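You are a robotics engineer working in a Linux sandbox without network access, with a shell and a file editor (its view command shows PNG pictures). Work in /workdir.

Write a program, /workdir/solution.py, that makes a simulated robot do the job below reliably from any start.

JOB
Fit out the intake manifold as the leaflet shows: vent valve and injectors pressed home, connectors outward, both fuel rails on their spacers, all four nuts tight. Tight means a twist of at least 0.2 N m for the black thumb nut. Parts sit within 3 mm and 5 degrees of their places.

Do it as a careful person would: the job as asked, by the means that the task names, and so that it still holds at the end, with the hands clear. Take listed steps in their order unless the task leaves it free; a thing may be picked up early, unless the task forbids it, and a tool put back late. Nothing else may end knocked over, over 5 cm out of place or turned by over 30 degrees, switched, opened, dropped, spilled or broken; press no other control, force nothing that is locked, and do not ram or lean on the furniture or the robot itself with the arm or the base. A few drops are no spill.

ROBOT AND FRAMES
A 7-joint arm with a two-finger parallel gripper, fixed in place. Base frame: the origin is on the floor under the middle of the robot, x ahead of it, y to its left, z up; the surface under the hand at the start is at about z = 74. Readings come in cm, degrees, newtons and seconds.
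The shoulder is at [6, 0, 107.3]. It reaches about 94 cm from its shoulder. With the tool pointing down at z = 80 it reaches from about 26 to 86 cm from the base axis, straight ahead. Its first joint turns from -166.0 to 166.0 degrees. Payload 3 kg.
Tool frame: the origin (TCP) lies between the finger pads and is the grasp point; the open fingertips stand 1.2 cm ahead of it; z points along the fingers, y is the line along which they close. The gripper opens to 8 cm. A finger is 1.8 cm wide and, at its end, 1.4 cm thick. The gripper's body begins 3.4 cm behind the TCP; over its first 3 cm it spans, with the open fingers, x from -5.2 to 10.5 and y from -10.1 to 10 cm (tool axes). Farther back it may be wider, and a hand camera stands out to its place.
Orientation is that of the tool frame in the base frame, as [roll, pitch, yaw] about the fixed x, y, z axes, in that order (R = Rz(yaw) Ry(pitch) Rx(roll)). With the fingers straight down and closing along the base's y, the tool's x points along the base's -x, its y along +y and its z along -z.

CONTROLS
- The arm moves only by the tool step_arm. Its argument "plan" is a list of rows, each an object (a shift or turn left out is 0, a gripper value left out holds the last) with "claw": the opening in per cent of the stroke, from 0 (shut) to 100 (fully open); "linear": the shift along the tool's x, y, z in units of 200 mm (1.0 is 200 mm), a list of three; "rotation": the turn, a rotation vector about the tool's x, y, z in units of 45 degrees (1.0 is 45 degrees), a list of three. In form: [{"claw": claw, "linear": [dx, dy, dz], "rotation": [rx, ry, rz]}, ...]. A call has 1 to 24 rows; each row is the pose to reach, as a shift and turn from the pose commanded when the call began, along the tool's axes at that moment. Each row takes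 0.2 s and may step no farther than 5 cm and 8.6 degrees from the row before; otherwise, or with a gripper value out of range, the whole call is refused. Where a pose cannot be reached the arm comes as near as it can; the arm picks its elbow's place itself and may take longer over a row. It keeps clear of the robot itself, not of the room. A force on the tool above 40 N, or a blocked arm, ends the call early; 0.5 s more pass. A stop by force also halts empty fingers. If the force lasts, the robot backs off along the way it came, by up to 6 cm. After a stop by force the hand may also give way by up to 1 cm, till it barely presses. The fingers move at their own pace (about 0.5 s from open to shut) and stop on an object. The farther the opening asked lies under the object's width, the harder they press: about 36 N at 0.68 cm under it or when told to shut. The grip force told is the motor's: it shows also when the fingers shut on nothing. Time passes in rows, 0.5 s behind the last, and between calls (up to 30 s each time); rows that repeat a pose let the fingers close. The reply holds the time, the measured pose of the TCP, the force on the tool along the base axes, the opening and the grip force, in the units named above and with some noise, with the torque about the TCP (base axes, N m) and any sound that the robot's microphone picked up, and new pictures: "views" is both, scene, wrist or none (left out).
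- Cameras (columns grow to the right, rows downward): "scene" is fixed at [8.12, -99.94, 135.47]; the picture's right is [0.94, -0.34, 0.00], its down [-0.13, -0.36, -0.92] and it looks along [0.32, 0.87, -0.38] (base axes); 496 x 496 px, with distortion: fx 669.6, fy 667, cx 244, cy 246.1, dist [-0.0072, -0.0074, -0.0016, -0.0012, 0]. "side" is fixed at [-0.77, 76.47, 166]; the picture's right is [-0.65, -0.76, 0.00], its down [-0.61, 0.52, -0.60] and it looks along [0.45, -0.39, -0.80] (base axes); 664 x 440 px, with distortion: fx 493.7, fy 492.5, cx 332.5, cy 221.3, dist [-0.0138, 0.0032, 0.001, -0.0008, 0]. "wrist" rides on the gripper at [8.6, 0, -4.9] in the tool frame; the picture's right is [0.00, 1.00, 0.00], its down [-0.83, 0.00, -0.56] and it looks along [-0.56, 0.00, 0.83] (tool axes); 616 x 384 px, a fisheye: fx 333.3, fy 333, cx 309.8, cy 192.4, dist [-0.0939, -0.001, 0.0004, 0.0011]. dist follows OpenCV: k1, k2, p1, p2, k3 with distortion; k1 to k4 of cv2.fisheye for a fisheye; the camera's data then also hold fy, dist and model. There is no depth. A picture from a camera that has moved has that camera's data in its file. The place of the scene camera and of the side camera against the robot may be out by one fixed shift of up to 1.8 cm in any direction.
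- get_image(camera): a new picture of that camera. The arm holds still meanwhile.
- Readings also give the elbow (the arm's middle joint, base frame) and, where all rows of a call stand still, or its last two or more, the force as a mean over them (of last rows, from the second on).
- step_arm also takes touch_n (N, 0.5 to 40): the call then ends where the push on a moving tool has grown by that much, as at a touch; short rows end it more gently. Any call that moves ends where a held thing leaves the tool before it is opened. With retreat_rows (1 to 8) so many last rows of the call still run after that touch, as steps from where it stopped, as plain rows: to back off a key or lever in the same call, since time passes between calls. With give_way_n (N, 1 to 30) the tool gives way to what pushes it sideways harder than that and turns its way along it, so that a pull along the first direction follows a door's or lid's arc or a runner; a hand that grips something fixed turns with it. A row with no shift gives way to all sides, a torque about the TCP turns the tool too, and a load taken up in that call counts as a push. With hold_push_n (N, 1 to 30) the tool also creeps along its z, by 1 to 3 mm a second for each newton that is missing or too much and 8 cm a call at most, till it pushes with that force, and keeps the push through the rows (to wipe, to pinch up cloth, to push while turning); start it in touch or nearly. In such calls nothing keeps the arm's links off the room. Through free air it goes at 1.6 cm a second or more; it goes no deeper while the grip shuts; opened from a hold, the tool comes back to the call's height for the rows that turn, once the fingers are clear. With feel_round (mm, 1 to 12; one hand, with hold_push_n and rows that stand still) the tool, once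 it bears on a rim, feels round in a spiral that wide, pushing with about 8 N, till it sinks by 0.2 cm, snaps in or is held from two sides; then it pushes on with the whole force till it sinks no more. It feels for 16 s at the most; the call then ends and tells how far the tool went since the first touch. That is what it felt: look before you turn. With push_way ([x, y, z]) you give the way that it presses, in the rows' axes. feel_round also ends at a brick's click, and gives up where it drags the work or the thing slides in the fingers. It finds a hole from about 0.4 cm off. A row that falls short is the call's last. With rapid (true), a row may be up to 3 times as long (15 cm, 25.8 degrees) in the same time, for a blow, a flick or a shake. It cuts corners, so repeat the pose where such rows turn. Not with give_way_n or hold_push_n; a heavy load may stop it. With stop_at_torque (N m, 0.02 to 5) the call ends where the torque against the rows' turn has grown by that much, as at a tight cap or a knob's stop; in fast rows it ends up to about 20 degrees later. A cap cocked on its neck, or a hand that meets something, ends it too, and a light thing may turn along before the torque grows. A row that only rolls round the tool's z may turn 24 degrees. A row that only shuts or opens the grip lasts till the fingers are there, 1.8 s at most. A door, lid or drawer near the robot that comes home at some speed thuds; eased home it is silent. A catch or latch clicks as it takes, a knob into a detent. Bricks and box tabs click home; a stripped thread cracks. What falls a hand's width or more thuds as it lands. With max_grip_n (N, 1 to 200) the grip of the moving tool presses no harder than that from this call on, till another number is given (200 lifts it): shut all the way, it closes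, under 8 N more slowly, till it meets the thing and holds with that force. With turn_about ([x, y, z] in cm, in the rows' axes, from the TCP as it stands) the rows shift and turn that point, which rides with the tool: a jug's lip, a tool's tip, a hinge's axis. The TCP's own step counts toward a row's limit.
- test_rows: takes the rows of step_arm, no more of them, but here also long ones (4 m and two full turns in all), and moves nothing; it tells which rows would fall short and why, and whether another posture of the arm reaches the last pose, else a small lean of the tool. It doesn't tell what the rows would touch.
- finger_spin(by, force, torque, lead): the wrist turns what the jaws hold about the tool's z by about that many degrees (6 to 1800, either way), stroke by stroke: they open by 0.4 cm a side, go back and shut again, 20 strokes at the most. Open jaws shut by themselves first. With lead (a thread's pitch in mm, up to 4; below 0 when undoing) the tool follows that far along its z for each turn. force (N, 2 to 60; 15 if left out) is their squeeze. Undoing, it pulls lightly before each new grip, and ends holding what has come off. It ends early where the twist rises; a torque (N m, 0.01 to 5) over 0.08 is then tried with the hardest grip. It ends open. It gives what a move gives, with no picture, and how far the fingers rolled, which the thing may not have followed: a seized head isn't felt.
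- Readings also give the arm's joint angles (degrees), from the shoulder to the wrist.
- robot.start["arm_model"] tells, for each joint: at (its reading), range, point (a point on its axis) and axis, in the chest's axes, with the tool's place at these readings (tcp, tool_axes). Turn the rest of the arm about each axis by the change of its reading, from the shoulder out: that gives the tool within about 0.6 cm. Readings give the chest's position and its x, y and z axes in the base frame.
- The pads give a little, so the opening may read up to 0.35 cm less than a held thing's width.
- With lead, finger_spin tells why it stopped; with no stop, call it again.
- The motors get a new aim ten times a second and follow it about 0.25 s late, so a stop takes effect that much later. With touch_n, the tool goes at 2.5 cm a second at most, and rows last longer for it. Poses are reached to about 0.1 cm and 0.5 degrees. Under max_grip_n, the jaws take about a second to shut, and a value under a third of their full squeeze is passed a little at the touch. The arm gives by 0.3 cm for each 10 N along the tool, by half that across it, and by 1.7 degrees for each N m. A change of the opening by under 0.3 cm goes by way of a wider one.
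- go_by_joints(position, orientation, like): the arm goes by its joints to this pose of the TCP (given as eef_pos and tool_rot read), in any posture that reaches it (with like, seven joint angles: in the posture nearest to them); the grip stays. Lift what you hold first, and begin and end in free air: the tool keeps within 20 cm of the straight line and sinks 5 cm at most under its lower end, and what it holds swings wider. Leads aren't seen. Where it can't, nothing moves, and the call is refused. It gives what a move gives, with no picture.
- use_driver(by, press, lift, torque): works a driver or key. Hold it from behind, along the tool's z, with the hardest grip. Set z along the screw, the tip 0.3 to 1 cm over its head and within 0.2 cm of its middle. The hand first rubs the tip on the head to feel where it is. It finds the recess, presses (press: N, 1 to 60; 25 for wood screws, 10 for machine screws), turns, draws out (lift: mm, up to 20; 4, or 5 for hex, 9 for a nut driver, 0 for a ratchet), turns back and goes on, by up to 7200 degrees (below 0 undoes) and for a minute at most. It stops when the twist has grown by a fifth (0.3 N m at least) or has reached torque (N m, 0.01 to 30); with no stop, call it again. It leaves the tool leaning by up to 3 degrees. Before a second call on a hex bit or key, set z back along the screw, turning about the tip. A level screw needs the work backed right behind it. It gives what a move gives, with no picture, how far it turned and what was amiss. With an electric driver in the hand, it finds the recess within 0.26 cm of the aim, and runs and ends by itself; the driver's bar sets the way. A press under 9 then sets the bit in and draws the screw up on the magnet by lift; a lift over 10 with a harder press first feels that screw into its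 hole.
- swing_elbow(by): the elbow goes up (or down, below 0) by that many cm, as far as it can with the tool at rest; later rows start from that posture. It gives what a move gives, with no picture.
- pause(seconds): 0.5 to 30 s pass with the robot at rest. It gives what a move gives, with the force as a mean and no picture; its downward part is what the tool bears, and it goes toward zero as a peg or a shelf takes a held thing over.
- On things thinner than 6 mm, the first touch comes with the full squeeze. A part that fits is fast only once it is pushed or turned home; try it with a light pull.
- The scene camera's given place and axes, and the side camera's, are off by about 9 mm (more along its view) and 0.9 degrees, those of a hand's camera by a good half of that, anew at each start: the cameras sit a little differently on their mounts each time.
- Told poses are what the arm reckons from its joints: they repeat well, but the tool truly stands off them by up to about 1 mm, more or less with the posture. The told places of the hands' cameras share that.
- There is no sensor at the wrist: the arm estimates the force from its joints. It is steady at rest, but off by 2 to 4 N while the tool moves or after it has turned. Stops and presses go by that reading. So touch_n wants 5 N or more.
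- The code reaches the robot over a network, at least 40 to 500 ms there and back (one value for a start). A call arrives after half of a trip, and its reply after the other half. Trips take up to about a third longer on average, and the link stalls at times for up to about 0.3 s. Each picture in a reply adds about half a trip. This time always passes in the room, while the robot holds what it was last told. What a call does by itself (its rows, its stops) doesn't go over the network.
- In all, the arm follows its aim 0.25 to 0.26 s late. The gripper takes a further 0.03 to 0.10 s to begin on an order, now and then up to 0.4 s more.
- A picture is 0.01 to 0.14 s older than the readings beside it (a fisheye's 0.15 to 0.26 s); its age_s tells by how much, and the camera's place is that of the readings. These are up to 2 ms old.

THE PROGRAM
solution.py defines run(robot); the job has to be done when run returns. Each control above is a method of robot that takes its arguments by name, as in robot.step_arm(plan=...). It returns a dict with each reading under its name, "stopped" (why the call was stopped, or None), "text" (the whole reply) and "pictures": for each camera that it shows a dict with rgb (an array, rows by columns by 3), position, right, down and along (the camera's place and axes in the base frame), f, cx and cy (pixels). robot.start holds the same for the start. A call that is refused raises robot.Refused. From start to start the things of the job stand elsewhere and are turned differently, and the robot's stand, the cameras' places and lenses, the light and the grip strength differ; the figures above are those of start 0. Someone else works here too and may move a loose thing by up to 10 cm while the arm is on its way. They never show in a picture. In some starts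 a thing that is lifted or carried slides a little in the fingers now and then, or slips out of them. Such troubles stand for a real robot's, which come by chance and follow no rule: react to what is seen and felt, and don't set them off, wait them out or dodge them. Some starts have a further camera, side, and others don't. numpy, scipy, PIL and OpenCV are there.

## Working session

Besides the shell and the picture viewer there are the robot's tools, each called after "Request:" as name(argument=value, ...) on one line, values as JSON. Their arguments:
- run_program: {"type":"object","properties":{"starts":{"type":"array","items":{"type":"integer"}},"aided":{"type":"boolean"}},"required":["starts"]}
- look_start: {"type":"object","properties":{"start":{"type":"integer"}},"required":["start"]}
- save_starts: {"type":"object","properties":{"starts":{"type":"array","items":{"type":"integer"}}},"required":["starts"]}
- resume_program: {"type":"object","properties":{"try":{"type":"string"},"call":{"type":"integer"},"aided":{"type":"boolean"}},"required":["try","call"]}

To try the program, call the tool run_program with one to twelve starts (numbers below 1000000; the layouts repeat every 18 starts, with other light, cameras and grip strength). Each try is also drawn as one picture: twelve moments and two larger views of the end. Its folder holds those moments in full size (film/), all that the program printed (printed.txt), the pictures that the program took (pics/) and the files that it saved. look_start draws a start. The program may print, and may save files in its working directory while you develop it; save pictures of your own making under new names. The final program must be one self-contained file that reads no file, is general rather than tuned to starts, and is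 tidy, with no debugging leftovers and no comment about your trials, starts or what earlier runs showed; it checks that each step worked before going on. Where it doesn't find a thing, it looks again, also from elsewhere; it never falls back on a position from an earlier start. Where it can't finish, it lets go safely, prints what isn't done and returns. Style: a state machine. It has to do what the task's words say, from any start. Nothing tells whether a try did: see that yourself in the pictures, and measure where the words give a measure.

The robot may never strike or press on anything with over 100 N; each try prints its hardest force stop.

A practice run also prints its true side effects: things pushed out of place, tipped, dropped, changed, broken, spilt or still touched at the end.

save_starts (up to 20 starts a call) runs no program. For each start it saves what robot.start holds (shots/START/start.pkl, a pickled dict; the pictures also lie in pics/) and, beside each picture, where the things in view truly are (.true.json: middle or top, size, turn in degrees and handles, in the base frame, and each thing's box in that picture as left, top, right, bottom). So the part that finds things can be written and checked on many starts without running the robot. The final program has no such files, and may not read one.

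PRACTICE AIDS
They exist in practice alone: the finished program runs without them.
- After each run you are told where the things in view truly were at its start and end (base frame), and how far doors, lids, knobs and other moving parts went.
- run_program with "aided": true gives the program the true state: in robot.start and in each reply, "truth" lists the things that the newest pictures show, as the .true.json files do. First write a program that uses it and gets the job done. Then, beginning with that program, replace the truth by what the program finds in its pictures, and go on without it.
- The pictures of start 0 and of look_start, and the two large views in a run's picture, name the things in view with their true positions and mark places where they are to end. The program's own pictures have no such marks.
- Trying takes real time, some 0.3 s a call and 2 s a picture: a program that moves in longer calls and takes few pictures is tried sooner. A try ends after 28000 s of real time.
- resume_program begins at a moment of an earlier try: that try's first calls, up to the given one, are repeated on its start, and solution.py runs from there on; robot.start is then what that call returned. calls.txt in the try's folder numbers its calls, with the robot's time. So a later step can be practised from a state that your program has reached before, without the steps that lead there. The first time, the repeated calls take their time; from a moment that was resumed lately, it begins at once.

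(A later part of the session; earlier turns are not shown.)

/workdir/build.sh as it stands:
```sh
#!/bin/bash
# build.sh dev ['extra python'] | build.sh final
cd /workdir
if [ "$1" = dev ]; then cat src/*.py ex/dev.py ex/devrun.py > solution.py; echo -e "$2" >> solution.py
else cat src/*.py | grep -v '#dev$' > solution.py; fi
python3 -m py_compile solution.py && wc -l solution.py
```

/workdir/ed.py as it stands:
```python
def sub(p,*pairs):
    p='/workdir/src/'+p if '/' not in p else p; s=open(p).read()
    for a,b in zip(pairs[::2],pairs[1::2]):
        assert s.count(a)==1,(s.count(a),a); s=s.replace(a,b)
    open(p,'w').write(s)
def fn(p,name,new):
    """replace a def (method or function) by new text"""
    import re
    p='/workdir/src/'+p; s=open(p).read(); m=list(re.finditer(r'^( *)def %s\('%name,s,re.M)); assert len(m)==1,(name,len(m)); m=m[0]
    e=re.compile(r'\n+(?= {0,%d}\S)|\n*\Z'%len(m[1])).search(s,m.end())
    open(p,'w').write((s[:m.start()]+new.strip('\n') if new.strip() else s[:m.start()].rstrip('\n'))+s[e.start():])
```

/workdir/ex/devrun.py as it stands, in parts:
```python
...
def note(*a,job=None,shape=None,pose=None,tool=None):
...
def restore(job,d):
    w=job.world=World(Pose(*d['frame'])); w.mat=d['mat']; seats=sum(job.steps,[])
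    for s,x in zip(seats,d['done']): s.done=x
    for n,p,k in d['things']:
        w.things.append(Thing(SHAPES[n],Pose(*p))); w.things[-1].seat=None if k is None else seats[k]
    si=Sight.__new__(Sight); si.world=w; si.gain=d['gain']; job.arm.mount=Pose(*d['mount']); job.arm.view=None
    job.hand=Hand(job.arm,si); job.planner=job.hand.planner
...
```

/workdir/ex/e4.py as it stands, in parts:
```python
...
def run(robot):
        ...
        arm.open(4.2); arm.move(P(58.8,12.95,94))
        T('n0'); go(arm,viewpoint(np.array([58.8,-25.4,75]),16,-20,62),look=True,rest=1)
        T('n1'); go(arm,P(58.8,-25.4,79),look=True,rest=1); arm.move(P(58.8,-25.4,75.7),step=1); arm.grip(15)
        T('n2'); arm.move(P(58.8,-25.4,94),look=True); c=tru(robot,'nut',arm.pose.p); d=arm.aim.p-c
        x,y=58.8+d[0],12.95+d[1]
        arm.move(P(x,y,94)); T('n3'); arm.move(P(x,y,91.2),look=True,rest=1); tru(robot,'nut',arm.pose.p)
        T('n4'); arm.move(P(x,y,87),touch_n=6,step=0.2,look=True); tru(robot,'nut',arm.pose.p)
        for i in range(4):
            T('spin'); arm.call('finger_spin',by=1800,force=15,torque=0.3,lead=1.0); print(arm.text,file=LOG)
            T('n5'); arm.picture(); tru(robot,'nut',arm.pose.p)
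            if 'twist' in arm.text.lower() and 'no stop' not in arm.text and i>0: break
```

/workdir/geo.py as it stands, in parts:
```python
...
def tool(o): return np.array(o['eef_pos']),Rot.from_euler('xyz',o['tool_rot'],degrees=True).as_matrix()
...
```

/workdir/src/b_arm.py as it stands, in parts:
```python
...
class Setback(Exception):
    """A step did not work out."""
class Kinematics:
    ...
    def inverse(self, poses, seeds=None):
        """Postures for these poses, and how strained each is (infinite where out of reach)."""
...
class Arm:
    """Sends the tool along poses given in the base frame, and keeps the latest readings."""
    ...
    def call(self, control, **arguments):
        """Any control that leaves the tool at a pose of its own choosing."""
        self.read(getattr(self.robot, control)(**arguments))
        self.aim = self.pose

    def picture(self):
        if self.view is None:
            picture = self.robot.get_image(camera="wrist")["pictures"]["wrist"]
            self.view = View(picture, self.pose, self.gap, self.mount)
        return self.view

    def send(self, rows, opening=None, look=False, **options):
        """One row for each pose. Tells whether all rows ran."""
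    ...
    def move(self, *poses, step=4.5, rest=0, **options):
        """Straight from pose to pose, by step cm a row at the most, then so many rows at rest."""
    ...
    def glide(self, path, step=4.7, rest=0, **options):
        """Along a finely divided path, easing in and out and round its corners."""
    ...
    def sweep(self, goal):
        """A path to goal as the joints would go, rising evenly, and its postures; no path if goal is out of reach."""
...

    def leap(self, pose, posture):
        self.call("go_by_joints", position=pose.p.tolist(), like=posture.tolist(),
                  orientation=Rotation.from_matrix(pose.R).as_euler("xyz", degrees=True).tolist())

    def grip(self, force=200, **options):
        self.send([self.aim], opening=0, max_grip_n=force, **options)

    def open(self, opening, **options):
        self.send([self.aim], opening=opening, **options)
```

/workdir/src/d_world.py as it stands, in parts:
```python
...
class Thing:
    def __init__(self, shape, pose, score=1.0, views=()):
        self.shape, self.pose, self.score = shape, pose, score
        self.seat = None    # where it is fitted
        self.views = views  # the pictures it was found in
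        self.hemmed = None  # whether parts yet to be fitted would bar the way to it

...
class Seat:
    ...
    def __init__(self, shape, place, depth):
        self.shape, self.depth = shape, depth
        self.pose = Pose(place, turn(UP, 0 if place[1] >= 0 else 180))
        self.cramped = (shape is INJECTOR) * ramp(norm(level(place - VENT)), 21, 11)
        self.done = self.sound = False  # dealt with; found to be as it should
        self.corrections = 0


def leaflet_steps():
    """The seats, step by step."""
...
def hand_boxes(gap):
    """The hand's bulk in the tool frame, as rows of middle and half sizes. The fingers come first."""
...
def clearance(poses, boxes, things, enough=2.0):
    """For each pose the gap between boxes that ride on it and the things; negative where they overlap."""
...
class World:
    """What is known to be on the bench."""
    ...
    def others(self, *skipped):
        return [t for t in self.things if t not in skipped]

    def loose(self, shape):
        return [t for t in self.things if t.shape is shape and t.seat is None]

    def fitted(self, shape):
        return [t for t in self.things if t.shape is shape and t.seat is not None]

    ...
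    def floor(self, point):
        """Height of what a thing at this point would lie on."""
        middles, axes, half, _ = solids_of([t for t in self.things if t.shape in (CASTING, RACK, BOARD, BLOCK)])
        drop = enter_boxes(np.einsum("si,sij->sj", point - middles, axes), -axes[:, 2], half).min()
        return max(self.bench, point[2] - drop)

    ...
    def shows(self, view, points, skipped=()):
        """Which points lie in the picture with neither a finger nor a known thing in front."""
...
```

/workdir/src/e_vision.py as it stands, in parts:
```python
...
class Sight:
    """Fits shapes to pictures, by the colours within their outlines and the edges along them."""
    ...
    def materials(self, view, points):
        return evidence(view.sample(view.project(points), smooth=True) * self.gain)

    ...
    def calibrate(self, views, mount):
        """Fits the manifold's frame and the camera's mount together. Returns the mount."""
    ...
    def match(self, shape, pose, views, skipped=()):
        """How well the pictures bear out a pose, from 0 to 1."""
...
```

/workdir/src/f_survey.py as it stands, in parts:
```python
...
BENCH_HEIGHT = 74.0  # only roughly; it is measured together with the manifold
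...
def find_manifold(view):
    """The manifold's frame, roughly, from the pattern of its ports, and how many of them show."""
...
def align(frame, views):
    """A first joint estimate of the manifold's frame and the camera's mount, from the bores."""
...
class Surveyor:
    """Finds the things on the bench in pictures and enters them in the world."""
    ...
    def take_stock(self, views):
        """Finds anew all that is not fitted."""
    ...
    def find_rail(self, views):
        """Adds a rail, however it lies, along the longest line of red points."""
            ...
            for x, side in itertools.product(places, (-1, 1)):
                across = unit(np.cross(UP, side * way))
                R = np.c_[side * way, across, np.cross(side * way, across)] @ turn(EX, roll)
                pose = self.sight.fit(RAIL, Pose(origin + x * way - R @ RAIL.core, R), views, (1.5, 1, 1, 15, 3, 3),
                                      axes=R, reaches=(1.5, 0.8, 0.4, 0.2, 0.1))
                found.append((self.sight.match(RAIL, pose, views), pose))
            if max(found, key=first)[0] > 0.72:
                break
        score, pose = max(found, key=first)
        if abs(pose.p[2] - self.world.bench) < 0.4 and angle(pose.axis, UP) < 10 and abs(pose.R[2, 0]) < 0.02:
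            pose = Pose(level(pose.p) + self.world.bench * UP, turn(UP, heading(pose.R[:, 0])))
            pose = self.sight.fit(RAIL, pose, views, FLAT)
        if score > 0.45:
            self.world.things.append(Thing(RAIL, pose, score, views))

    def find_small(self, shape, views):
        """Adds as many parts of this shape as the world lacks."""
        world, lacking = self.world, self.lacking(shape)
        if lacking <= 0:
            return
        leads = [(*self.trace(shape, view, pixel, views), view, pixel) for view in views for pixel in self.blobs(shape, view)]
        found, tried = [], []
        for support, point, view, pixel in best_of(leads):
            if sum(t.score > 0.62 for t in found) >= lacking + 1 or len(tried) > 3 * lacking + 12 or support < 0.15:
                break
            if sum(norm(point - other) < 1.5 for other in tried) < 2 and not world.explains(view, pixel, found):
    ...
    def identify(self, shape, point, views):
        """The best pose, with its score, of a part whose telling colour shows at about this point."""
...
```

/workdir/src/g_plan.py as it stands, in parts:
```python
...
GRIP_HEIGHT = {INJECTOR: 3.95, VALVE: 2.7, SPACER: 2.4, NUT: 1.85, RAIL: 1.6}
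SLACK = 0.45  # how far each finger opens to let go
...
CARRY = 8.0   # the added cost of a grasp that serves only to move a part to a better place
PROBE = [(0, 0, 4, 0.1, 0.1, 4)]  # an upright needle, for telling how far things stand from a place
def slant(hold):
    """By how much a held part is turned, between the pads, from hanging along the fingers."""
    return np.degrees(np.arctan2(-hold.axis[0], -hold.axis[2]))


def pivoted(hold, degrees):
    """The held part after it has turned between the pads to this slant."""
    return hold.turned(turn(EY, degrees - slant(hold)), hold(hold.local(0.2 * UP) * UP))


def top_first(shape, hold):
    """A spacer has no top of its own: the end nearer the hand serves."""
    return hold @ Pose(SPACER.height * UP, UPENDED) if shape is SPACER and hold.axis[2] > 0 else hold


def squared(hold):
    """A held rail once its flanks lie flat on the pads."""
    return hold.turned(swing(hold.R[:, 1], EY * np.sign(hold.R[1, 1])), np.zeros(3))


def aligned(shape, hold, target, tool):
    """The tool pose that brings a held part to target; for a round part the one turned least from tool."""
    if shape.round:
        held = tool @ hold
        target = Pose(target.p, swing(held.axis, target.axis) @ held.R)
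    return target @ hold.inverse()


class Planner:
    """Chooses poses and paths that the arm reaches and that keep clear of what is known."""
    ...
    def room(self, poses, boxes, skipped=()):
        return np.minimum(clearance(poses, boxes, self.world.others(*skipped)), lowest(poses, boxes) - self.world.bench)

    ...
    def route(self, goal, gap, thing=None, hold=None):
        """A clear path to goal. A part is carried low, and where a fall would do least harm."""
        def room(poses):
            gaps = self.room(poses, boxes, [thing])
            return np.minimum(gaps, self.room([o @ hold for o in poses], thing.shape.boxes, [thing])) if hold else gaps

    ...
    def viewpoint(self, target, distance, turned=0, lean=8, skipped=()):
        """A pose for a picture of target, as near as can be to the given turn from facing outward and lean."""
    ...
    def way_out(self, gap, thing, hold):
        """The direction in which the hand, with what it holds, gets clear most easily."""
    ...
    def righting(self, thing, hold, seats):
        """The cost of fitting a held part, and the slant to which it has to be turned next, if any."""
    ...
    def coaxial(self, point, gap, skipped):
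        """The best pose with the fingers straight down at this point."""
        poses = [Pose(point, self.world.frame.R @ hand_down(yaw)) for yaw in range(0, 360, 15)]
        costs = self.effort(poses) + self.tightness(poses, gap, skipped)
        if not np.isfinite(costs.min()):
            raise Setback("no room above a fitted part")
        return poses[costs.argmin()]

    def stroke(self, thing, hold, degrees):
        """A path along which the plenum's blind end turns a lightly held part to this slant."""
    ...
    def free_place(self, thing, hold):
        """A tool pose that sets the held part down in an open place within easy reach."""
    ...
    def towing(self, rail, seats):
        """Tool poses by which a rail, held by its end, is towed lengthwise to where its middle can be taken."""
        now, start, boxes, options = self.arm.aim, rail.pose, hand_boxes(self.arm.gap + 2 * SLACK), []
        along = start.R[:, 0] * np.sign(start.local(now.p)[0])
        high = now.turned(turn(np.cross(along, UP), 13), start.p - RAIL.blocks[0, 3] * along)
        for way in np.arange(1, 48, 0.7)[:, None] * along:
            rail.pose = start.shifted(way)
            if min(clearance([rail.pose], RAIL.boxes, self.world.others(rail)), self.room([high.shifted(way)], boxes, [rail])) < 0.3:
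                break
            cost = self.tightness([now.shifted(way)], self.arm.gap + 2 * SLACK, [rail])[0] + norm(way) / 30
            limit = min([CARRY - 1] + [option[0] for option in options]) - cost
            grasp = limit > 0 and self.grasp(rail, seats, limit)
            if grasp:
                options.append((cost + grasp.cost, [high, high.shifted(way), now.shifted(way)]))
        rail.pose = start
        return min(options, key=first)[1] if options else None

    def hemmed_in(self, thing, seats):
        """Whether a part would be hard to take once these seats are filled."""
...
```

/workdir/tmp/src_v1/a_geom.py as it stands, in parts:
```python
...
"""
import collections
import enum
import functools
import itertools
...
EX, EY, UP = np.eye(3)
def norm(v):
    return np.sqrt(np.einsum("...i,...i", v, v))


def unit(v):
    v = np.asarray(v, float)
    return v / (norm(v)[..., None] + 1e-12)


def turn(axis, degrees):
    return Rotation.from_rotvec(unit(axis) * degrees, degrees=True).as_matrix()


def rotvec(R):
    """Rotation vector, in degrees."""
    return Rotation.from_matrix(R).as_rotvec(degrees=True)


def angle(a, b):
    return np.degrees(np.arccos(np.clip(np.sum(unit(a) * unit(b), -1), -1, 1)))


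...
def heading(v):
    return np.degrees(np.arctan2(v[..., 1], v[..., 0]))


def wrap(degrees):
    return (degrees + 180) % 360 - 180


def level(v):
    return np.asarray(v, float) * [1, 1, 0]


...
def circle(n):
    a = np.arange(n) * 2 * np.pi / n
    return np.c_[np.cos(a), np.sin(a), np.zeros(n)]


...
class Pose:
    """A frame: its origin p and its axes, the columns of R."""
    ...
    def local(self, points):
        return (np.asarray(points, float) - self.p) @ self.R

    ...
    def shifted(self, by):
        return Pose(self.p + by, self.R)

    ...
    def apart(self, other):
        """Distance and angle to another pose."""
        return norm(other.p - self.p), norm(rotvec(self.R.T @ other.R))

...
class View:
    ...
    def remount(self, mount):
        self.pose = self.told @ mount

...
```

```bash
cd /workdir && cat > src/h_hand.py <<'E'
# ----------------------------------------------------------------------------- skills

EMPTY = 0.9   # fingers closer than this hold nothing
TIGHT = 0.3   # N m, with a margin over what a nut needs
PUSH = {VALVE: 18, INJECTOR: 11, SPACER: 6}


class Hand:
    """Looking, fetching and handling. Each skill checks its outcome and raises Setback if it failed."""

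    def __init__(self, arm, sight):
        self.arm, self.sight, self.world = arm, sight, sight.world
        self.planner, self.surveyor = Planner(self.world, arm), Surveyor(sight)
        self.part = self.hold = None  # what is held, and its pose in the tool frame

    def expect(self, ran=True):
        if self.part:
            self.part.pose = self.arm.pose @ self.hold
            if self.arm.gap < EMPTY:
                raise Setback(f"the {self.part.shape.name} slipped out")
        if not ran:
            raise Setback(self.arm.stopped)

    def travel(self, goal, opening=None, **options):
        leap = not self.part and self.planner.leap(goal)
        if leap:
            self.arm.leap(*leap)
        path = self.planner.route(goal, opening or self.arm.gap, self.part, self.hold)
        arrived = self.arm.glide(path, step=2.6 if self.part else 4.7, opening=opening, **options)
        if not arrived and self.arm.gap > EMPTY:
            self.planner.failed.append(goal)
        self.expect(arrived)

    def shift(self, by, **options):
        self.expect(self.arm.move(self.arm.aim.shifted(by), **options))

    def look(self, target, distance, turned=0, lean=8, skipped=()):
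        self.travel(self.planner.viewpoint(target, distance, turned, lean, skipped), opening=8, rest=2, look=True)
        return self.arm.view

    def search(self, shape, place):
        """Looks about a place for a part that the world lacks. Tells whether one was found."""
        surveyor, views, lacking = self.surveyor, [], self.surveyor.lacking(shape)
        target = level(place) + (self.world.floor(place + 5 * UP) + 2) * UP
        if shape is RAIL:
            surveyor.find_rail([self.look(target, 40, turned, lean) for turned, lean in ((-70, 17), (0, 30), (0, 0), (70, 17))])
        for distance, turns in ((27, (-70, 70)), (38, (20, -150))) * (shape is not RAIL):
            if surveyor.lacking(shape) == lacking:
                views += [self.look(target, distance, turned, 17) for turned in turns]
                surveyor.find_small(shape, views)
        return surveyor.lacking(shape) < lacking

    def confirm(self, thing, view):
        """Refines a loose part's pose with a close picture. Tells whether the part is still there."""
        shape, sight = thing.shape, self.sight
        self.world.things.remove(thing)
        for views in ([view, *thing.views[:2]], [view]):
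            if shape is RAIL:
                pose = self.surveyor.refine_rail(thing.pose, views)
            else:
                kept = sight.fit(shape, thing.pose, views, FREE if len(views) > 1 else RESTING)
                score, pose = self.surveyor.identify(shape, thing.pose(shape.mark), views)
                pose = kept if sight.match(shape, kept, views) > score + 0.05 else pose
            score = sight.match(shape, pose, [view])
            note("confirm", len(views), "%.2f" % score, np.round(thing.pose.apart(pose), 2), shape=shape, pose=pose)  #dev
            if score > 0.45 and (shape is not RAIL or self.surveyor.ears_agree(pose, view, unseen=bool(thing.views))):
                thing.pose, thing.views = pose, views
                self.world.things.append(thing)
                return True
        return False

    def measure(self, thing, home):
        """Measures how a part sits in its seat. Tells whether it is there at all."""
        shape, sight, own = thing.shape, self.sight, [thing]
        if shape is RAIL:
            views = [self.look(home(ear), 21, 0, lean, own) for ear, leans in zip(EARS, ((45, 0), (0, 45))) for lean in leans]
            pose = sight.fit(shape, home, views, (0.5, 0.5, 1.5, 5, 5, 2), own, home.R, (1.0, 0.5, 0.3, 0.15, 0.1))
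            score, thing.pose = sight.match(shape, pose, views, own), pose
        else:
            views = [self.look(home(shape.middle), 19, 0, lean, own) for lean in (45, 0)]
            groups = [[home @ Pose(rise * UP, turn(UP, yaw)) for rise in (0, 0.6, 1.2)] for yaw in range(0, 360, 360 if shape.round else 15)]
            pose = sight.fit(shape, home, views, (0.2, 0.2, 0.5, 3, 3, 15), own)
            score, thing.pose = max((sight.match(shape, pose, views, own) + 0.03, pose),
                                    sight.choose(shape, groups, views, (0.2, 0.2, 0.5, 3, 3, 15), 2, own), key=first)
        thing.views = views
        note("check %.2f" % score, np.round(home.local(thing.pose.p), 2), np.round(rotvec(home.R.T @ thing.pose.R), 1), shape=shape, pose=thing.pose)  #dev
        return score > 0.45

    def approach(self, grasp, **options):
        self.travel(grasp.pose.shifted(-7 * grasp.pose.axis), opening=grasp.opening, **options)

    def pick(self, thing, grasp):
        """Takes hold of a thing. Tells whether it sits in the fingers as planned."""
        arm = self.arm
        self.approach(grasp, rest=1)
        if arm.move(grasp.pose, step=0.5, rest=1, touch_n=7) or norm(arm.pose.p - grasp.pose.p) < 0.5:
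            arm.grip()
            if arm.gap > EMPTY:
                hold = top_first(thing.shape, arm.pose.inverse() @ thing.pose)
                self.part, self.hold = thing, squared(hold) if thing.shape is RAIL else hold
                return abs(arm.gap - grasp.width + 0.1) < (0.9 if thing.shape is RAIL else 0.45)
            arm.open(grasp.opening)
        arm.move(grasp.pose.shifted(-7 * grasp.pose.axis), step=2)
        raise Setback(f"the fingers did not get hold of the {thing.shape.name}")

    def lift(self):
        self.shift(3 * self.planner.way_out(self.arm.gap, self.part, self.hold), step=0.8)

    def release(self, slack=SLACK):
        """Opens and draws back along the fingers."""
        arm = self.arm
        self.part.pose, self.part.views = arm.pose @ self.hold, ()
        self.part = self.hold = None
        arm.open(min(8, arm.gap + 2 * slack))
        arm.move(arm.aim.shifted(-5.5 * arm.aim.axis), step=1.5)

    def put_down(self):
        """Sets the held part down in an open place."""
        goal = self.planner.free_place(self.part, self.hold)
        self.travel(goal.shifted(3 * UP), rest=1)
        self.arm.move(goal.shifted(0.05 * UP), step=0.35, rest=1, touch_n=9 if self.part.shape is RAIL else 6)
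        self.release(0.75)

    def see_hold(self, spread):
        """Measures how the part sits in the fingers; its slant may be off by spread degrees."""
        sight, view, shape, own = self.sight, self.arm.picture(), self.part.shape, [self.part]
        axis = view.tool.R @ self.hold.axis
        across = unit(np.cross(view.tool.R[:, 1], axis))
        axes = np.c_[across, np.cross(axis, across), axis]
        slanted = [view.tool @ pivoted(self.hold, slant(self.hold) + more) for more in range(-spread, spread + 1, 10)]
        if shape is RAIL:  # the pads square it, and nothing in sight marks its length
            poses = [sight.fit(shape, pose, [view], (0.01, 0.07, 0.5, 0.3, 10, 0.01), own, axes) for pose in slanted]
            score, pose = max(((sight.match(shape, pose, [view], own), pose) for pose in poses), key=first)
        else:
            groups = [[pose.shifted(x * across + z * axis) for x in (-0.5, 0, 0.5) for z in (-1, -0.5, 0, 0.5, 1)] for pose in slanted]
            kept = sight.fit(shape, view.tool @ self.hold, [view], (0.07, 0.1, 0.5, 3, 10, 8), own, axes, (0.3, 0.15, 0.1, 0.1))
            score, pose = max((sight.match(shape, kept, [view], own) + 0.04, kept),
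                              sight.choose(shape, groups, [view], (0.3, 0.1, 0.5, 3, 10, 8), 3, own, axes), key=first)
        note("hold %.2f" % score, np.round(view.tool.local(pose(GRIP_HEIGHT[shape] * UP)), 2), "slant %.1f" % slant(view.tool.inverse() @ pose), np.round(self.hold.apart(view.tool.inverse() @ pose), 2), shape=shape, pose=pose)  #dev
        if score < 0.45:
            raise Setback(f"the {shape.name} does not sit in the fingers as it should")
        self.part.pose, self.hold = pose, view.tool.inverse() @ pose

    def right(self, degrees):
        """Turns the held part between the pads to about this slant."""
        start, *path = self.planner.stroke(self.part, self.hold, degrees)
        self.travel(start, rest=1)
        self.arm.send([self.arm.aim] * 3, opening=0, max_grip_n=3)
        self.arm.move(*path, step=0.5, rest=1, touch_n=14)
        self.arm.grip()
        self.hold = pivoted(self.hold, degrees)
        clear = self.arm.aim.shifted(0.8 * self.world.frame.R[:, 0])
        self.expect(self.arm.move(clear, Pose(level(clear.p) + start.p * UP, clear.R), step=1.5, rest=3, look=True))
        self.see_hold(40)

    def line_up(self, placing):
        """Holds the part just over its seat. Returns the tool pose at which it will be home."""
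        seat, goal, world = placing.seat, placing.pose, self.world
        above = (seat.depth + 0.9) * UP
        self.travel(goal.shifted(above + 1.5 * UP))
        for _ in range(4):
            self.expect(self.arm.move(goal.shifted(above), step=0.8, rest=3, look=True))
            self.see_hold(20)
            frame = self.sight.fit(MANIFOLD, world.frame, [self.arm.view], (0.15, 0.15, 0.03, 0.01, 0.01, 0.1),
                                   [world.manifold], reaches=(0.25, 0.12, 0.1))
            before, goal = goal, aligned(seat.shape, self.hold, frame @ seat.pose, goal)
            note("line up", np.round(frame(seat.pose.p) - world.frame(seat.pose.p), 2), np.round(before.apart(goal), 2))  #dev
            if self.planner.room([goal], hand_boxes(self.arm.gap)[2:], [self.part])[0] < 0 or angle(goal.axis, -UP) > 62:
                raise Setback(f"the {seat.shape.name} has shifted in the fingers")
            if np.all(np.array(before.apart(goal)) < (0.6, 4)):
                self.expect(self.arm.move(goal.shifted(above - 0.4 * UP), step=0.3, rest=1))
                note("line err", np.round(self.arm.pose.p - goal.p - above + 0.4 * UP, 2), np.round(rotvec(self.arm.pose.R @ goal.R.T), 2))  #dev
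                return goal
        raise Setback(f"the {seat.shape.name} does not keep still in the fingers")

    def insert(self, goal, seat):
        """Lowers the part into its bore or onto its stud, feeling for the way if need be. Tells whether it went in."""
        def height():
            return arm.pose.p[2] - goal.p[2]

        arm, shape = self.arm, seat.shape
        arm.heard = ""
        if not arm.move(goal.shifted((seat.depth - (0.7 if shape is NUT else 0.95)) * UP), step=0.15, rest=1, touch_n=5):
            self.expect()
            if height() > seat.depth - 0.6:
                arm.move(arm.aim, rest=3, hold_push_n=8, feel_round=9 if shape is RAIL else 4, push_way=(-arm.aim.R[2]).tolist())
                note("felt", np.round(arm.pose.p - goal.p, 2))  #dev
        self.expect()
        if shape in (VALVE, INJECTOR):
            self.press(PUSH[shape])
            return "snap" in arm.heard or height() < 0.1
        if shape is not NUT:
            arm.move(arm.aim.shifted((goal.p[2] + 0.1 - arm.aim.p[2]) * UP), step=0.3, rest=1, touch_n=8)
        return height() < {NUT: 1.2, SPACER: 3.5, RAIL: 0.5}[shape]

    def press(self, force):
        """Pushes down, by small steps, until the push has grown to this force."""
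        arm = self.arm
        for _ in range(20):
            if arm.force[2] > force:
                return
            self.shift(-np.clip((force - arm.force[2]) / 45, 0.08, 0.25) * UP, rest=2)
        raise Setback("the part gives way")

    def straddle(self, thing, point):
        """Sets the open fingers about a fitted part, from straight above."""
        opening = 2 * thing.shape.radius + 1.3
        goal = self.planner.coaxial(point, opening, [thing, self.world.manifold])
        self.travel(goal.shifted(2.5 * UP), opening=opening, rest=1)
        self.expect(self.arm.move(goal, step=0.5, rest=1, touch_n=7))

    def adjust(self, thing, home):
        """Takes a fitted part by its top, turns it as its seat wants and presses it home."""
        arm, shape = self.arm, thing.shape
        point = level(home.p) + thing.pose.p * UP + (shape.height if shape is INJECTOR else GRIP_HEIGHT[shape]) * UP
        self.straddle(thing, point)
        arm.grip()
        if not shape.round:
            arm.move(arm.aim.turned(turn(UP, heading(home.R[:, 1]) - heading(thing.pose.R[:, 1])), point), rest=2)
        self.press(PUSH[shape])
        arm.open(arm.gap + 2 * SLACK)
        self.shift(4 * UP, step=1.5)

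    def tighten(self, nut, home):
        """Runs a nut down its stud. Tells whether it came tight."""
        arm, low = self.arm, home((GRIP_HEIGHT[NUT] - 0.4) * UP)
        self.straddle(nut, low + (0.6 + np.clip(nut.pose.p[2] - home.p[2], 0, 1)) * UP)
        for _ in range(8):
            arm.call("finger_spin", by=1800, force=15, torque=TIGHT, lead=1.0)
            if arm.stopped or arm.pose.p[2] < low[2]:
                break
        tight = "rose to the torque" in (arm.stopped or "")
        note("spun", tight, arm.stopped, np.round(arm.pose.p - low, 2))  #dev
        self.shift(5 * UP, step=1.5)
        return tight


E
cat > src/i_job.py <<'E'
# -------------------------------------------------------------------------------- job

State = enum.Enum("State", "LOCATE SURVEY CHOOSE PICK SEARCH MOVE_ASIDE TOW RIGHT FIT TIGHTEN CHECK ADJUST RECOVER LEAVE DONE")

SURVEY_TARGETS = [(-12, -12), (-35, -5), (-28, 22), (0, 20), (28, 22), (38, -5), (14, -12)]  # about the manifold


class Job:
    """The state machine. Each state is a method that returns the next one."""

    def __init__(self, robot):
        self.robot, self.arm, self.steps = robot, Arm(robot), leaflet_steps()
        self.hand = self.world = self.planner = None
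        self.thing = self.grasp = None  # the part being dealt with, and how it is to be taken
        self.bound_for = []             # the seats it may go to; none if it is only to be moved
        self.unchecked = []             # parts whose seats are to be looked at
        self.inspected = False          # whether all that the rails will cover has been looked at once more
        self.views = []
        self.surveys = 0
        self.tries = collections.Counter()  # how often each state was entered since a seat was last filled

    def run(self):
        state = State.LOCATE
        while state is not State.DONE:
            note("==", state.name, self.thing.shape.name if self.thing else "", job=self)  #dev
            self.tries[state] += 1
            try:
                state = getattr(self, state.name.lower())()
            except (Setback, self.robot.Refused) as trouble:
                note("SETBACK", trouble)  #dev
                state = State.DONE if state is State.LEAVE or not self.hand else State.RECOVER
        undone = collections.Counter(seat.shape.name for step in self.steps for seat in step if not seat.sound)
        print("Not done: " + ", ".join(f"{n} x {name}" for name, n in undone.items()) if undone else "The manifold is fitted out.")

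    @property
    def seats(self):
        """The empty seats of the leaflet's first step that has any."""
        return next(filter(None, ([seat for seat in step if not seat.done] for step in self.steps)), [])

    @property
    def home(self):
        return self.world.frame @ self.thing.seat.pose

    def overlook(self, target, distance, turned, lean):
        """A picture from high above the bench, where nothing is in the way."""
        for more in (0, 10, 20, 30, 40):
            goal = viewpoint(target, distance, heading(target - self.arm.chain.shoulder) + turned, lean + more)
            path = self.arm.sweep(goal)[0]
            if path:
                self.arm.glide(path, opening=8, rest=2, look=True)
                break
        return self.arm.picture()

    def candidates(self):
        """Parts worth taking next, the most urgent first, each with the seats it may go to and the cost allowed."""
        def gap(thing, others):
            return clearance([Pose(thing.middle - 2 * UP)], PROBE, others, 30.0)[0]

        world, seats, coming, small = self.world, self.seats, [], []
        for step in self.steps:
            coming = coming + [seat for seat in step if not seat.done]
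            for thing in world.loose(step[0].shape) if coming and step[0].shape is not RAIL else ():
                small.append(thing)
                if thing.hemmed is None:
                    thing.hemmed = self.planner.hemmed_in(thing, coming)
        due = sorted(world.loose(seats[0].shape), key=lambda t: gap(t, [world.casting]))
        yield from ((t, [], np.inf) for t in small if t.hemmed and t not in due)
        yield from ((t, seats, np.inf) for t in due if t.hemmed)
        yield from ((t, seats, limit) for limit in (CARRY, np.inf) for t in due if not t.hemmed)
        yield from ((t, [], np.inf) for t in small if due and t not in due and gap(t, due) < 6)

    def locate(self):
        """Finds the manifold and, by it, how the camera sits on the hand."""
        arm, foot = self.arm, level(self.arm.chain.shoulder) + BENCH_HEIGHT * UP
        for azimuth in sorted((0, 40, -40, 80, -80), key=lambda a: abs(a - heading(arm.pose.p - foot))):
            frame, _ = find_manifold(self.overlook(foot + turn(UP, azimuth) @ EX * 50, 50, 0, 15))
            if frame:
                views = [self.overlook(frame.p, 46, 0, 10)]
                frame, count = find_manifold(views[0])
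                if count > 6:
                    break
        else:
            raise Setback("the manifold is not in sight")
        across = wrap(heading(frame.R[:, 1]) - heading(frame.p - foot))
        views += [self.overlook(frame(6.5 * UP), 34, turned, lean) for turned, lean in ((-80, 25), (85, 25), (165, 15), (across, 42))]
        frame, mount = align(frame, views)
        self.world = World(frame)
        self.hand = Hand(arm, Sight(self.world, views[0]))
        self.planner = self.hand.planner
        self.views = views + [self.overlook(frame([u, v, 0]), 38, 0, 8) for u, v in SURVEY_TARGETS]
        for view in self.views:
            view.remount(mount)
        arm.mount = self.hand.sight.calibrate(self.views, mount)
        return State.SURVEY

    def survey(self):
        """Takes stock of the bench, each time from other places. A part that is missing may be in a seat."""
        self.surveys += 1
        self.thing = None
        if not self.views:
            turned, spread = (45, -45)[self.surveys % 2], (1.0, 0.8, 1.25)[self.surveys % 3]
            self.views = [self.hand.look(self.world.frame([spread * u, spread * v, 2]), 36, side * turned, 15)
                          for side in (1, -1) for u, v in SURVEY_TARGETS[::side]]
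        views, self.views = self.views, []
        self.hand.surveyor.take_stock(views)
        self.unchecked += [Thing(seat.shape, self.world.frame @ seat.pose, seat=seat)
                           for seat in self.seats if not self.world.loose(seat.shape)]
        return State.CHOOSE

    def choose(self):
        """Settles on what to do next."""
        if self.seats and self.seats[0].shape is RAIL and not self.inspected:
            covered = [np.sign(rail.seat.pose.p[1]) for rail in self.world.fitted(RAIL)]
            self.unchecked += [t for t in self.world.things if t.seat and np.sign(t.seat.pose.p[1]) not in covered]
            self.inspected = True
        if self.unchecked:
            self.thing = min(self.unchecked, key=lambda t: norm(t.middle - self.arm.pose.p))
            self.unchecked.remove(self.thing)
            return State.CHECK
        if not self.seats or self.tries[State.PICK] > 25:
            return State.LEAVE
        for self.thing, self.bound_for, limit in self.candidates():
            self.grasp = self.planner.grasp(self.thing, self.bound_for, limit)
            if self.grasp:
                return State.PICK
        return State.SURVEY if self.tries[State.SURVEY] < 3 else State.LEAVE

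    def pick(self):
        """Looks at the part from close by, since it may have been moved, and takes it."""
        hand, planner, thing = self.hand, self.planner, self.thing
        planner.failed.append(self.grasp.pose)
        hand.approach(self.grasp, rest=2, look=True)
        planner.failed.remove(self.grasp.pose)
        if not hand.confirm(thing, self.arm.view):
            return State.SEARCH
        grasp = planner.grasp(thing, self.bound_for)
        if not grasp:
            return State.CHOOSE
        note("grasp c%.1f w%.1f/%.1f" % (grasp.cost, grasp.width, grasp.opening), grasp.direct, tool=grasp.pose)  #dev
        planner.failed.append(grasp.pose)
        as_planned = hand.pick(thing, grasp)
        if as_planned:
            planner.failed.remove(grasp.pose)
        if norm(thing.middle - grasp.pose.p) > 10:
            return State.TOW
        hand.lift()
        return State.RIGHT if grasp.direct and as_planned else State.MOVE_ASIDE

    def search(self):
        """Finds the part anew, about where it was last."""
        self.world.things = self.world.others(self.thing)
        found = self.hand.search(self.thing.shape, self.thing.middle)
        return State.CHOOSE if found or self.tries[State.SURVEY] >= 3 else State.SURVEY

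    def move_aside(self):
        self.hand.put_down()
        return State.SEARCH

    def tow(self):
        self.arm.move(*self.planner.towing(self.thing, self.seats), step=0.5, rest=1, touch_n=15)
        self.hand.release()
        return State.SEARCH

    def right(self):
        for _ in range(4):
            cost, degrees = self.planner.righting(self.thing, self.hand.hold, self.seats)
            if degrees is None:
                break
            self.hand.right(degrees)
        return State.FIT

    def fit(self):
        hand, arm, thing = self.hand, self.arm, self.thing
        for _ in range(3):
            placing = self.planner.placing(thing, hand.hold, self.seats)
            if not np.isfinite(placing.cost):
                break
            note("placing c%.1f" % placing.cost, placing.seat.pose.p, tool=placing.pose)  #dev
            goal, seat = hand.line_up(placing), placing.seat
            went_in = hand.insert(goal, seat)
            note("home", went_in, np.round(arm.pose.p - goal.p, 2), arm.heard)  #dev
            if went_in:
                thing.seat, seat.fast = seat, "snap" in arm.heard
                hand.release()
                return State.TIGHTEN if thing.shape is NUT else State.CHECK
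            hand.shift((goal.p[2] + seat.depth + 2.4 - arm.aim.p[2]) * UP, step=0.5)
            self.planner.failed.append(goal)
        return State.MOVE_ASIDE

    def tighten(self):
        self.thing.seat.fast = self.hand.tighten(self.thing, self.home)
        return State.CHECK

    def check(self):
        """Looks at a fitted part, and has it put right if it is not fast, home, upright and facing outward."""
        thing, seat, shape, home = self.thing, self.thing.seat, self.thing.shape, self.home
        known, was_done = thing in self.world.things, seat.done
        if not self.hand.measure(thing, home):
            thing.seat, seat.done, seat.sound, seat.fast = None, False, False, False
            return State.SEARCH if known else State.CHOOSE
        if not known:
            self.world.things.append(thing)
        rise = (thing.pose(shape.points) - home(shape.points))[:, 2]
        askew = not shape.round and abs(wrap(heading(thing.pose.R[:, 1]) - heading(home.R[:, 1]))) > 2.7
        seat.sound = rise.mean() < 0.2 and rise.max() < 0.6 and not askew and (seat.fast or shape in (SPACER, RAIL))
        seat.done = seat.sound or seat.corrections >= 4
        if seat.done:
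            if not was_done:
                self.tries.clear()
            return State.CHOOSE
        seat.corrections += 1
        if shape is RAIL or (rise.mean() > 0.5 and seat.corrections == 3):
            thing.seat = None
            return State.CHOOSE
        return State.TIGHTEN if shape is NUT else State.ADJUST

    def adjust(self):
        self.hand.adjust(self.thing, self.home)
        self.thing.seat.fast = True
        return State.CHECK

    def recover(self):
        """Gets the hand clear and empty, and finds again the part that it dealt with."""
        hand, arm, thing = self.hand, self.arm, self.thing
        if self.tries[State.RECOVER] > 20:
            return State.LEAVE
        if hand.part and arm.gap > EMPTY:
            arm.grip()
            if arm.gap > EMPTY:
                arm.move(arm.aim.shifted(2 * UP), step=0.7)
                return State.MOVE_ASIDE
        if hand.part:
            hand.release()
            self.inspected &= thing.shape is not RAIL
            below = [seat for seat in self.bound_for if norm(level(self.world.frame(seat.pose.p) - thing.pose.p)) < 1.5]
            thing.seat = below[0] if below else None
        else:
            if arm.squeeze > 2:
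                arm.open(arm.gap + 2 * SLACK)
            arm.move(arm.aim.shifted(-4 * arm.aim.axis), step=1.5)
        return State.CHOOSE if not thing else State.CHECK if thing.seat else State.SEARCH

    def leave(self):
        """Sets down what the hand may still hold, and takes it clear of the work."""
        if self.hand.part:
            self.arm.move(self.arm.aim.shifted((self.world.bench - self.arm.aim.p[2]) * UP), step=0.4, touch_n=7)
            self.hand.release()
        self.hand.travel(self.planner.viewpoint(self.world.frame.p, 45), opening=8, rest=2)
        return State.DONE


def run(robot):
    Job(robot).run()
E
python3 - <<'E'
from ed import *
sub('a_geom.py','import collections\n','import collections\nimport contextlib\n')
fn('b_arm.py','leap','''
    def leap(self, pose, posture):
        """Goes to a pose by the joints, if the arm can."""
        with contextlib.suppress(self.robot.Refused):
            self.call("go_by_joints", position=pose.p.tolist(), like=posture.tolist(),
                      orientation=Rotation.from_matrix(pose.R).as_euler("xyz", degrees=True).tolist())
''')
sub('d_world.py','def __init__(self, shape, pose, score=1.0, views=()):','def __init__(self, shape, pose, score=1.0, views=(), seat=None):',
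 'self.seat = None    # where','self.seat = seat    # where',
 '''        self.done = self.sound = False  # dealt with; found to be as it should
''','''        self.fast = False   # its part has snapped in, or is pressed or screwed down
        self.sound = False  # its part was found to be as it should
        self.done = False   # nothing more is to be done here
''')
sub('g_plan.py','return min(options, key=first)[1] if options else None','return min(options, key=first)[1] if options else []')
sub('f_survey.py','''        score, pose = max(found, key=first)
        if abs(pose.p[2] - self.world.bench) < 0.4 and angle(pose.axis, UP) < 10 and abs(pose.R[2, 0]) < 0.02:
            pose = Pose(level(pose.p) + self.world.bench * UP, turn(UP, heading(pose.R[:, 0])))
            pose = self.sight.fit(RAIL, pose, views, FLAT)
        if score > 0.45:
            self.world.things.append(Thing(RAIL, pose, score, views))
''','''        score, pose = max(found, key=first)
        if score > 0.45:
            self.world.things.append(Thing(RAIL, self.refine_rail(pose, views), score, views))

    def refine_rail(self, pose, views):
        """A rail's exact pose; if it lies about flat on the bench, it is taken to do so."""
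        if abs(pose.p[2] - self.world.bench) < 0.4 and angle(pose.axis, UP) < 10 and abs(pose.R[2, 0]) < 0.02:
            pose = Pose(level(pose.p) + self.world.bench * UP, turn(UP, heading(pose.R[:, 0])))
            return self.sight.fit(RAIL, pose, views, FLAT, reaches=(1.0, 0.5, 0.2, 0.1))
        return self.sight.fit(RAIL, pose, views, (0.6, 0.6, 0.6, 5, 2, 2), axes=pose.R)

    def ears_agree(self, pose, view, unseen):
        """Whether a rail's ears are where this pose has them; unseen is the answer if none is in sight."""
        points = pose((EARS[:, None] + 0.8 * UP + 0.72 * circle(12)).reshape(-1, 3))
        points = points[self.world.shows(view, points)]
        return np.mean(self.sight.materials(view, points)[:, RED] > 0.3) > 0.8 if len(points) > 8 else unseen
''')
E
grep -n "seat\b" ex/devrun.py | head; ./build.sh dev "STOP=lambda job:job.tries[State.RECOVER]>5 or job.tries[State.SURVEY]>2"
```

```text
23:           things=[(t.shape.name,P(t.pose),seats.index(t.seat) if t.seat else None) for t in w.things[2:]])
29:        w.things.append(Thing(SHAPES[n],Pose(*p))); w.things[-1].seat=None if k is None else seats[k]
2133 solution.py
```

```bash
cd /workdir && sed -i "s/for s,x in zip(seats,d\['done'\]): s.done=x/for s,x in zip(seats,d['done']): s.done=s.sound=s.fast=x/" ex/devrun.py && ./build.sh dev "STOP=lambda job:job.tries[State.RECOVER]>5 or job.tries[State.SURVEY]>2" && python3 -m pyflakes solution.py 2>/dev/null | head
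```

```text
2133 solution.py
```

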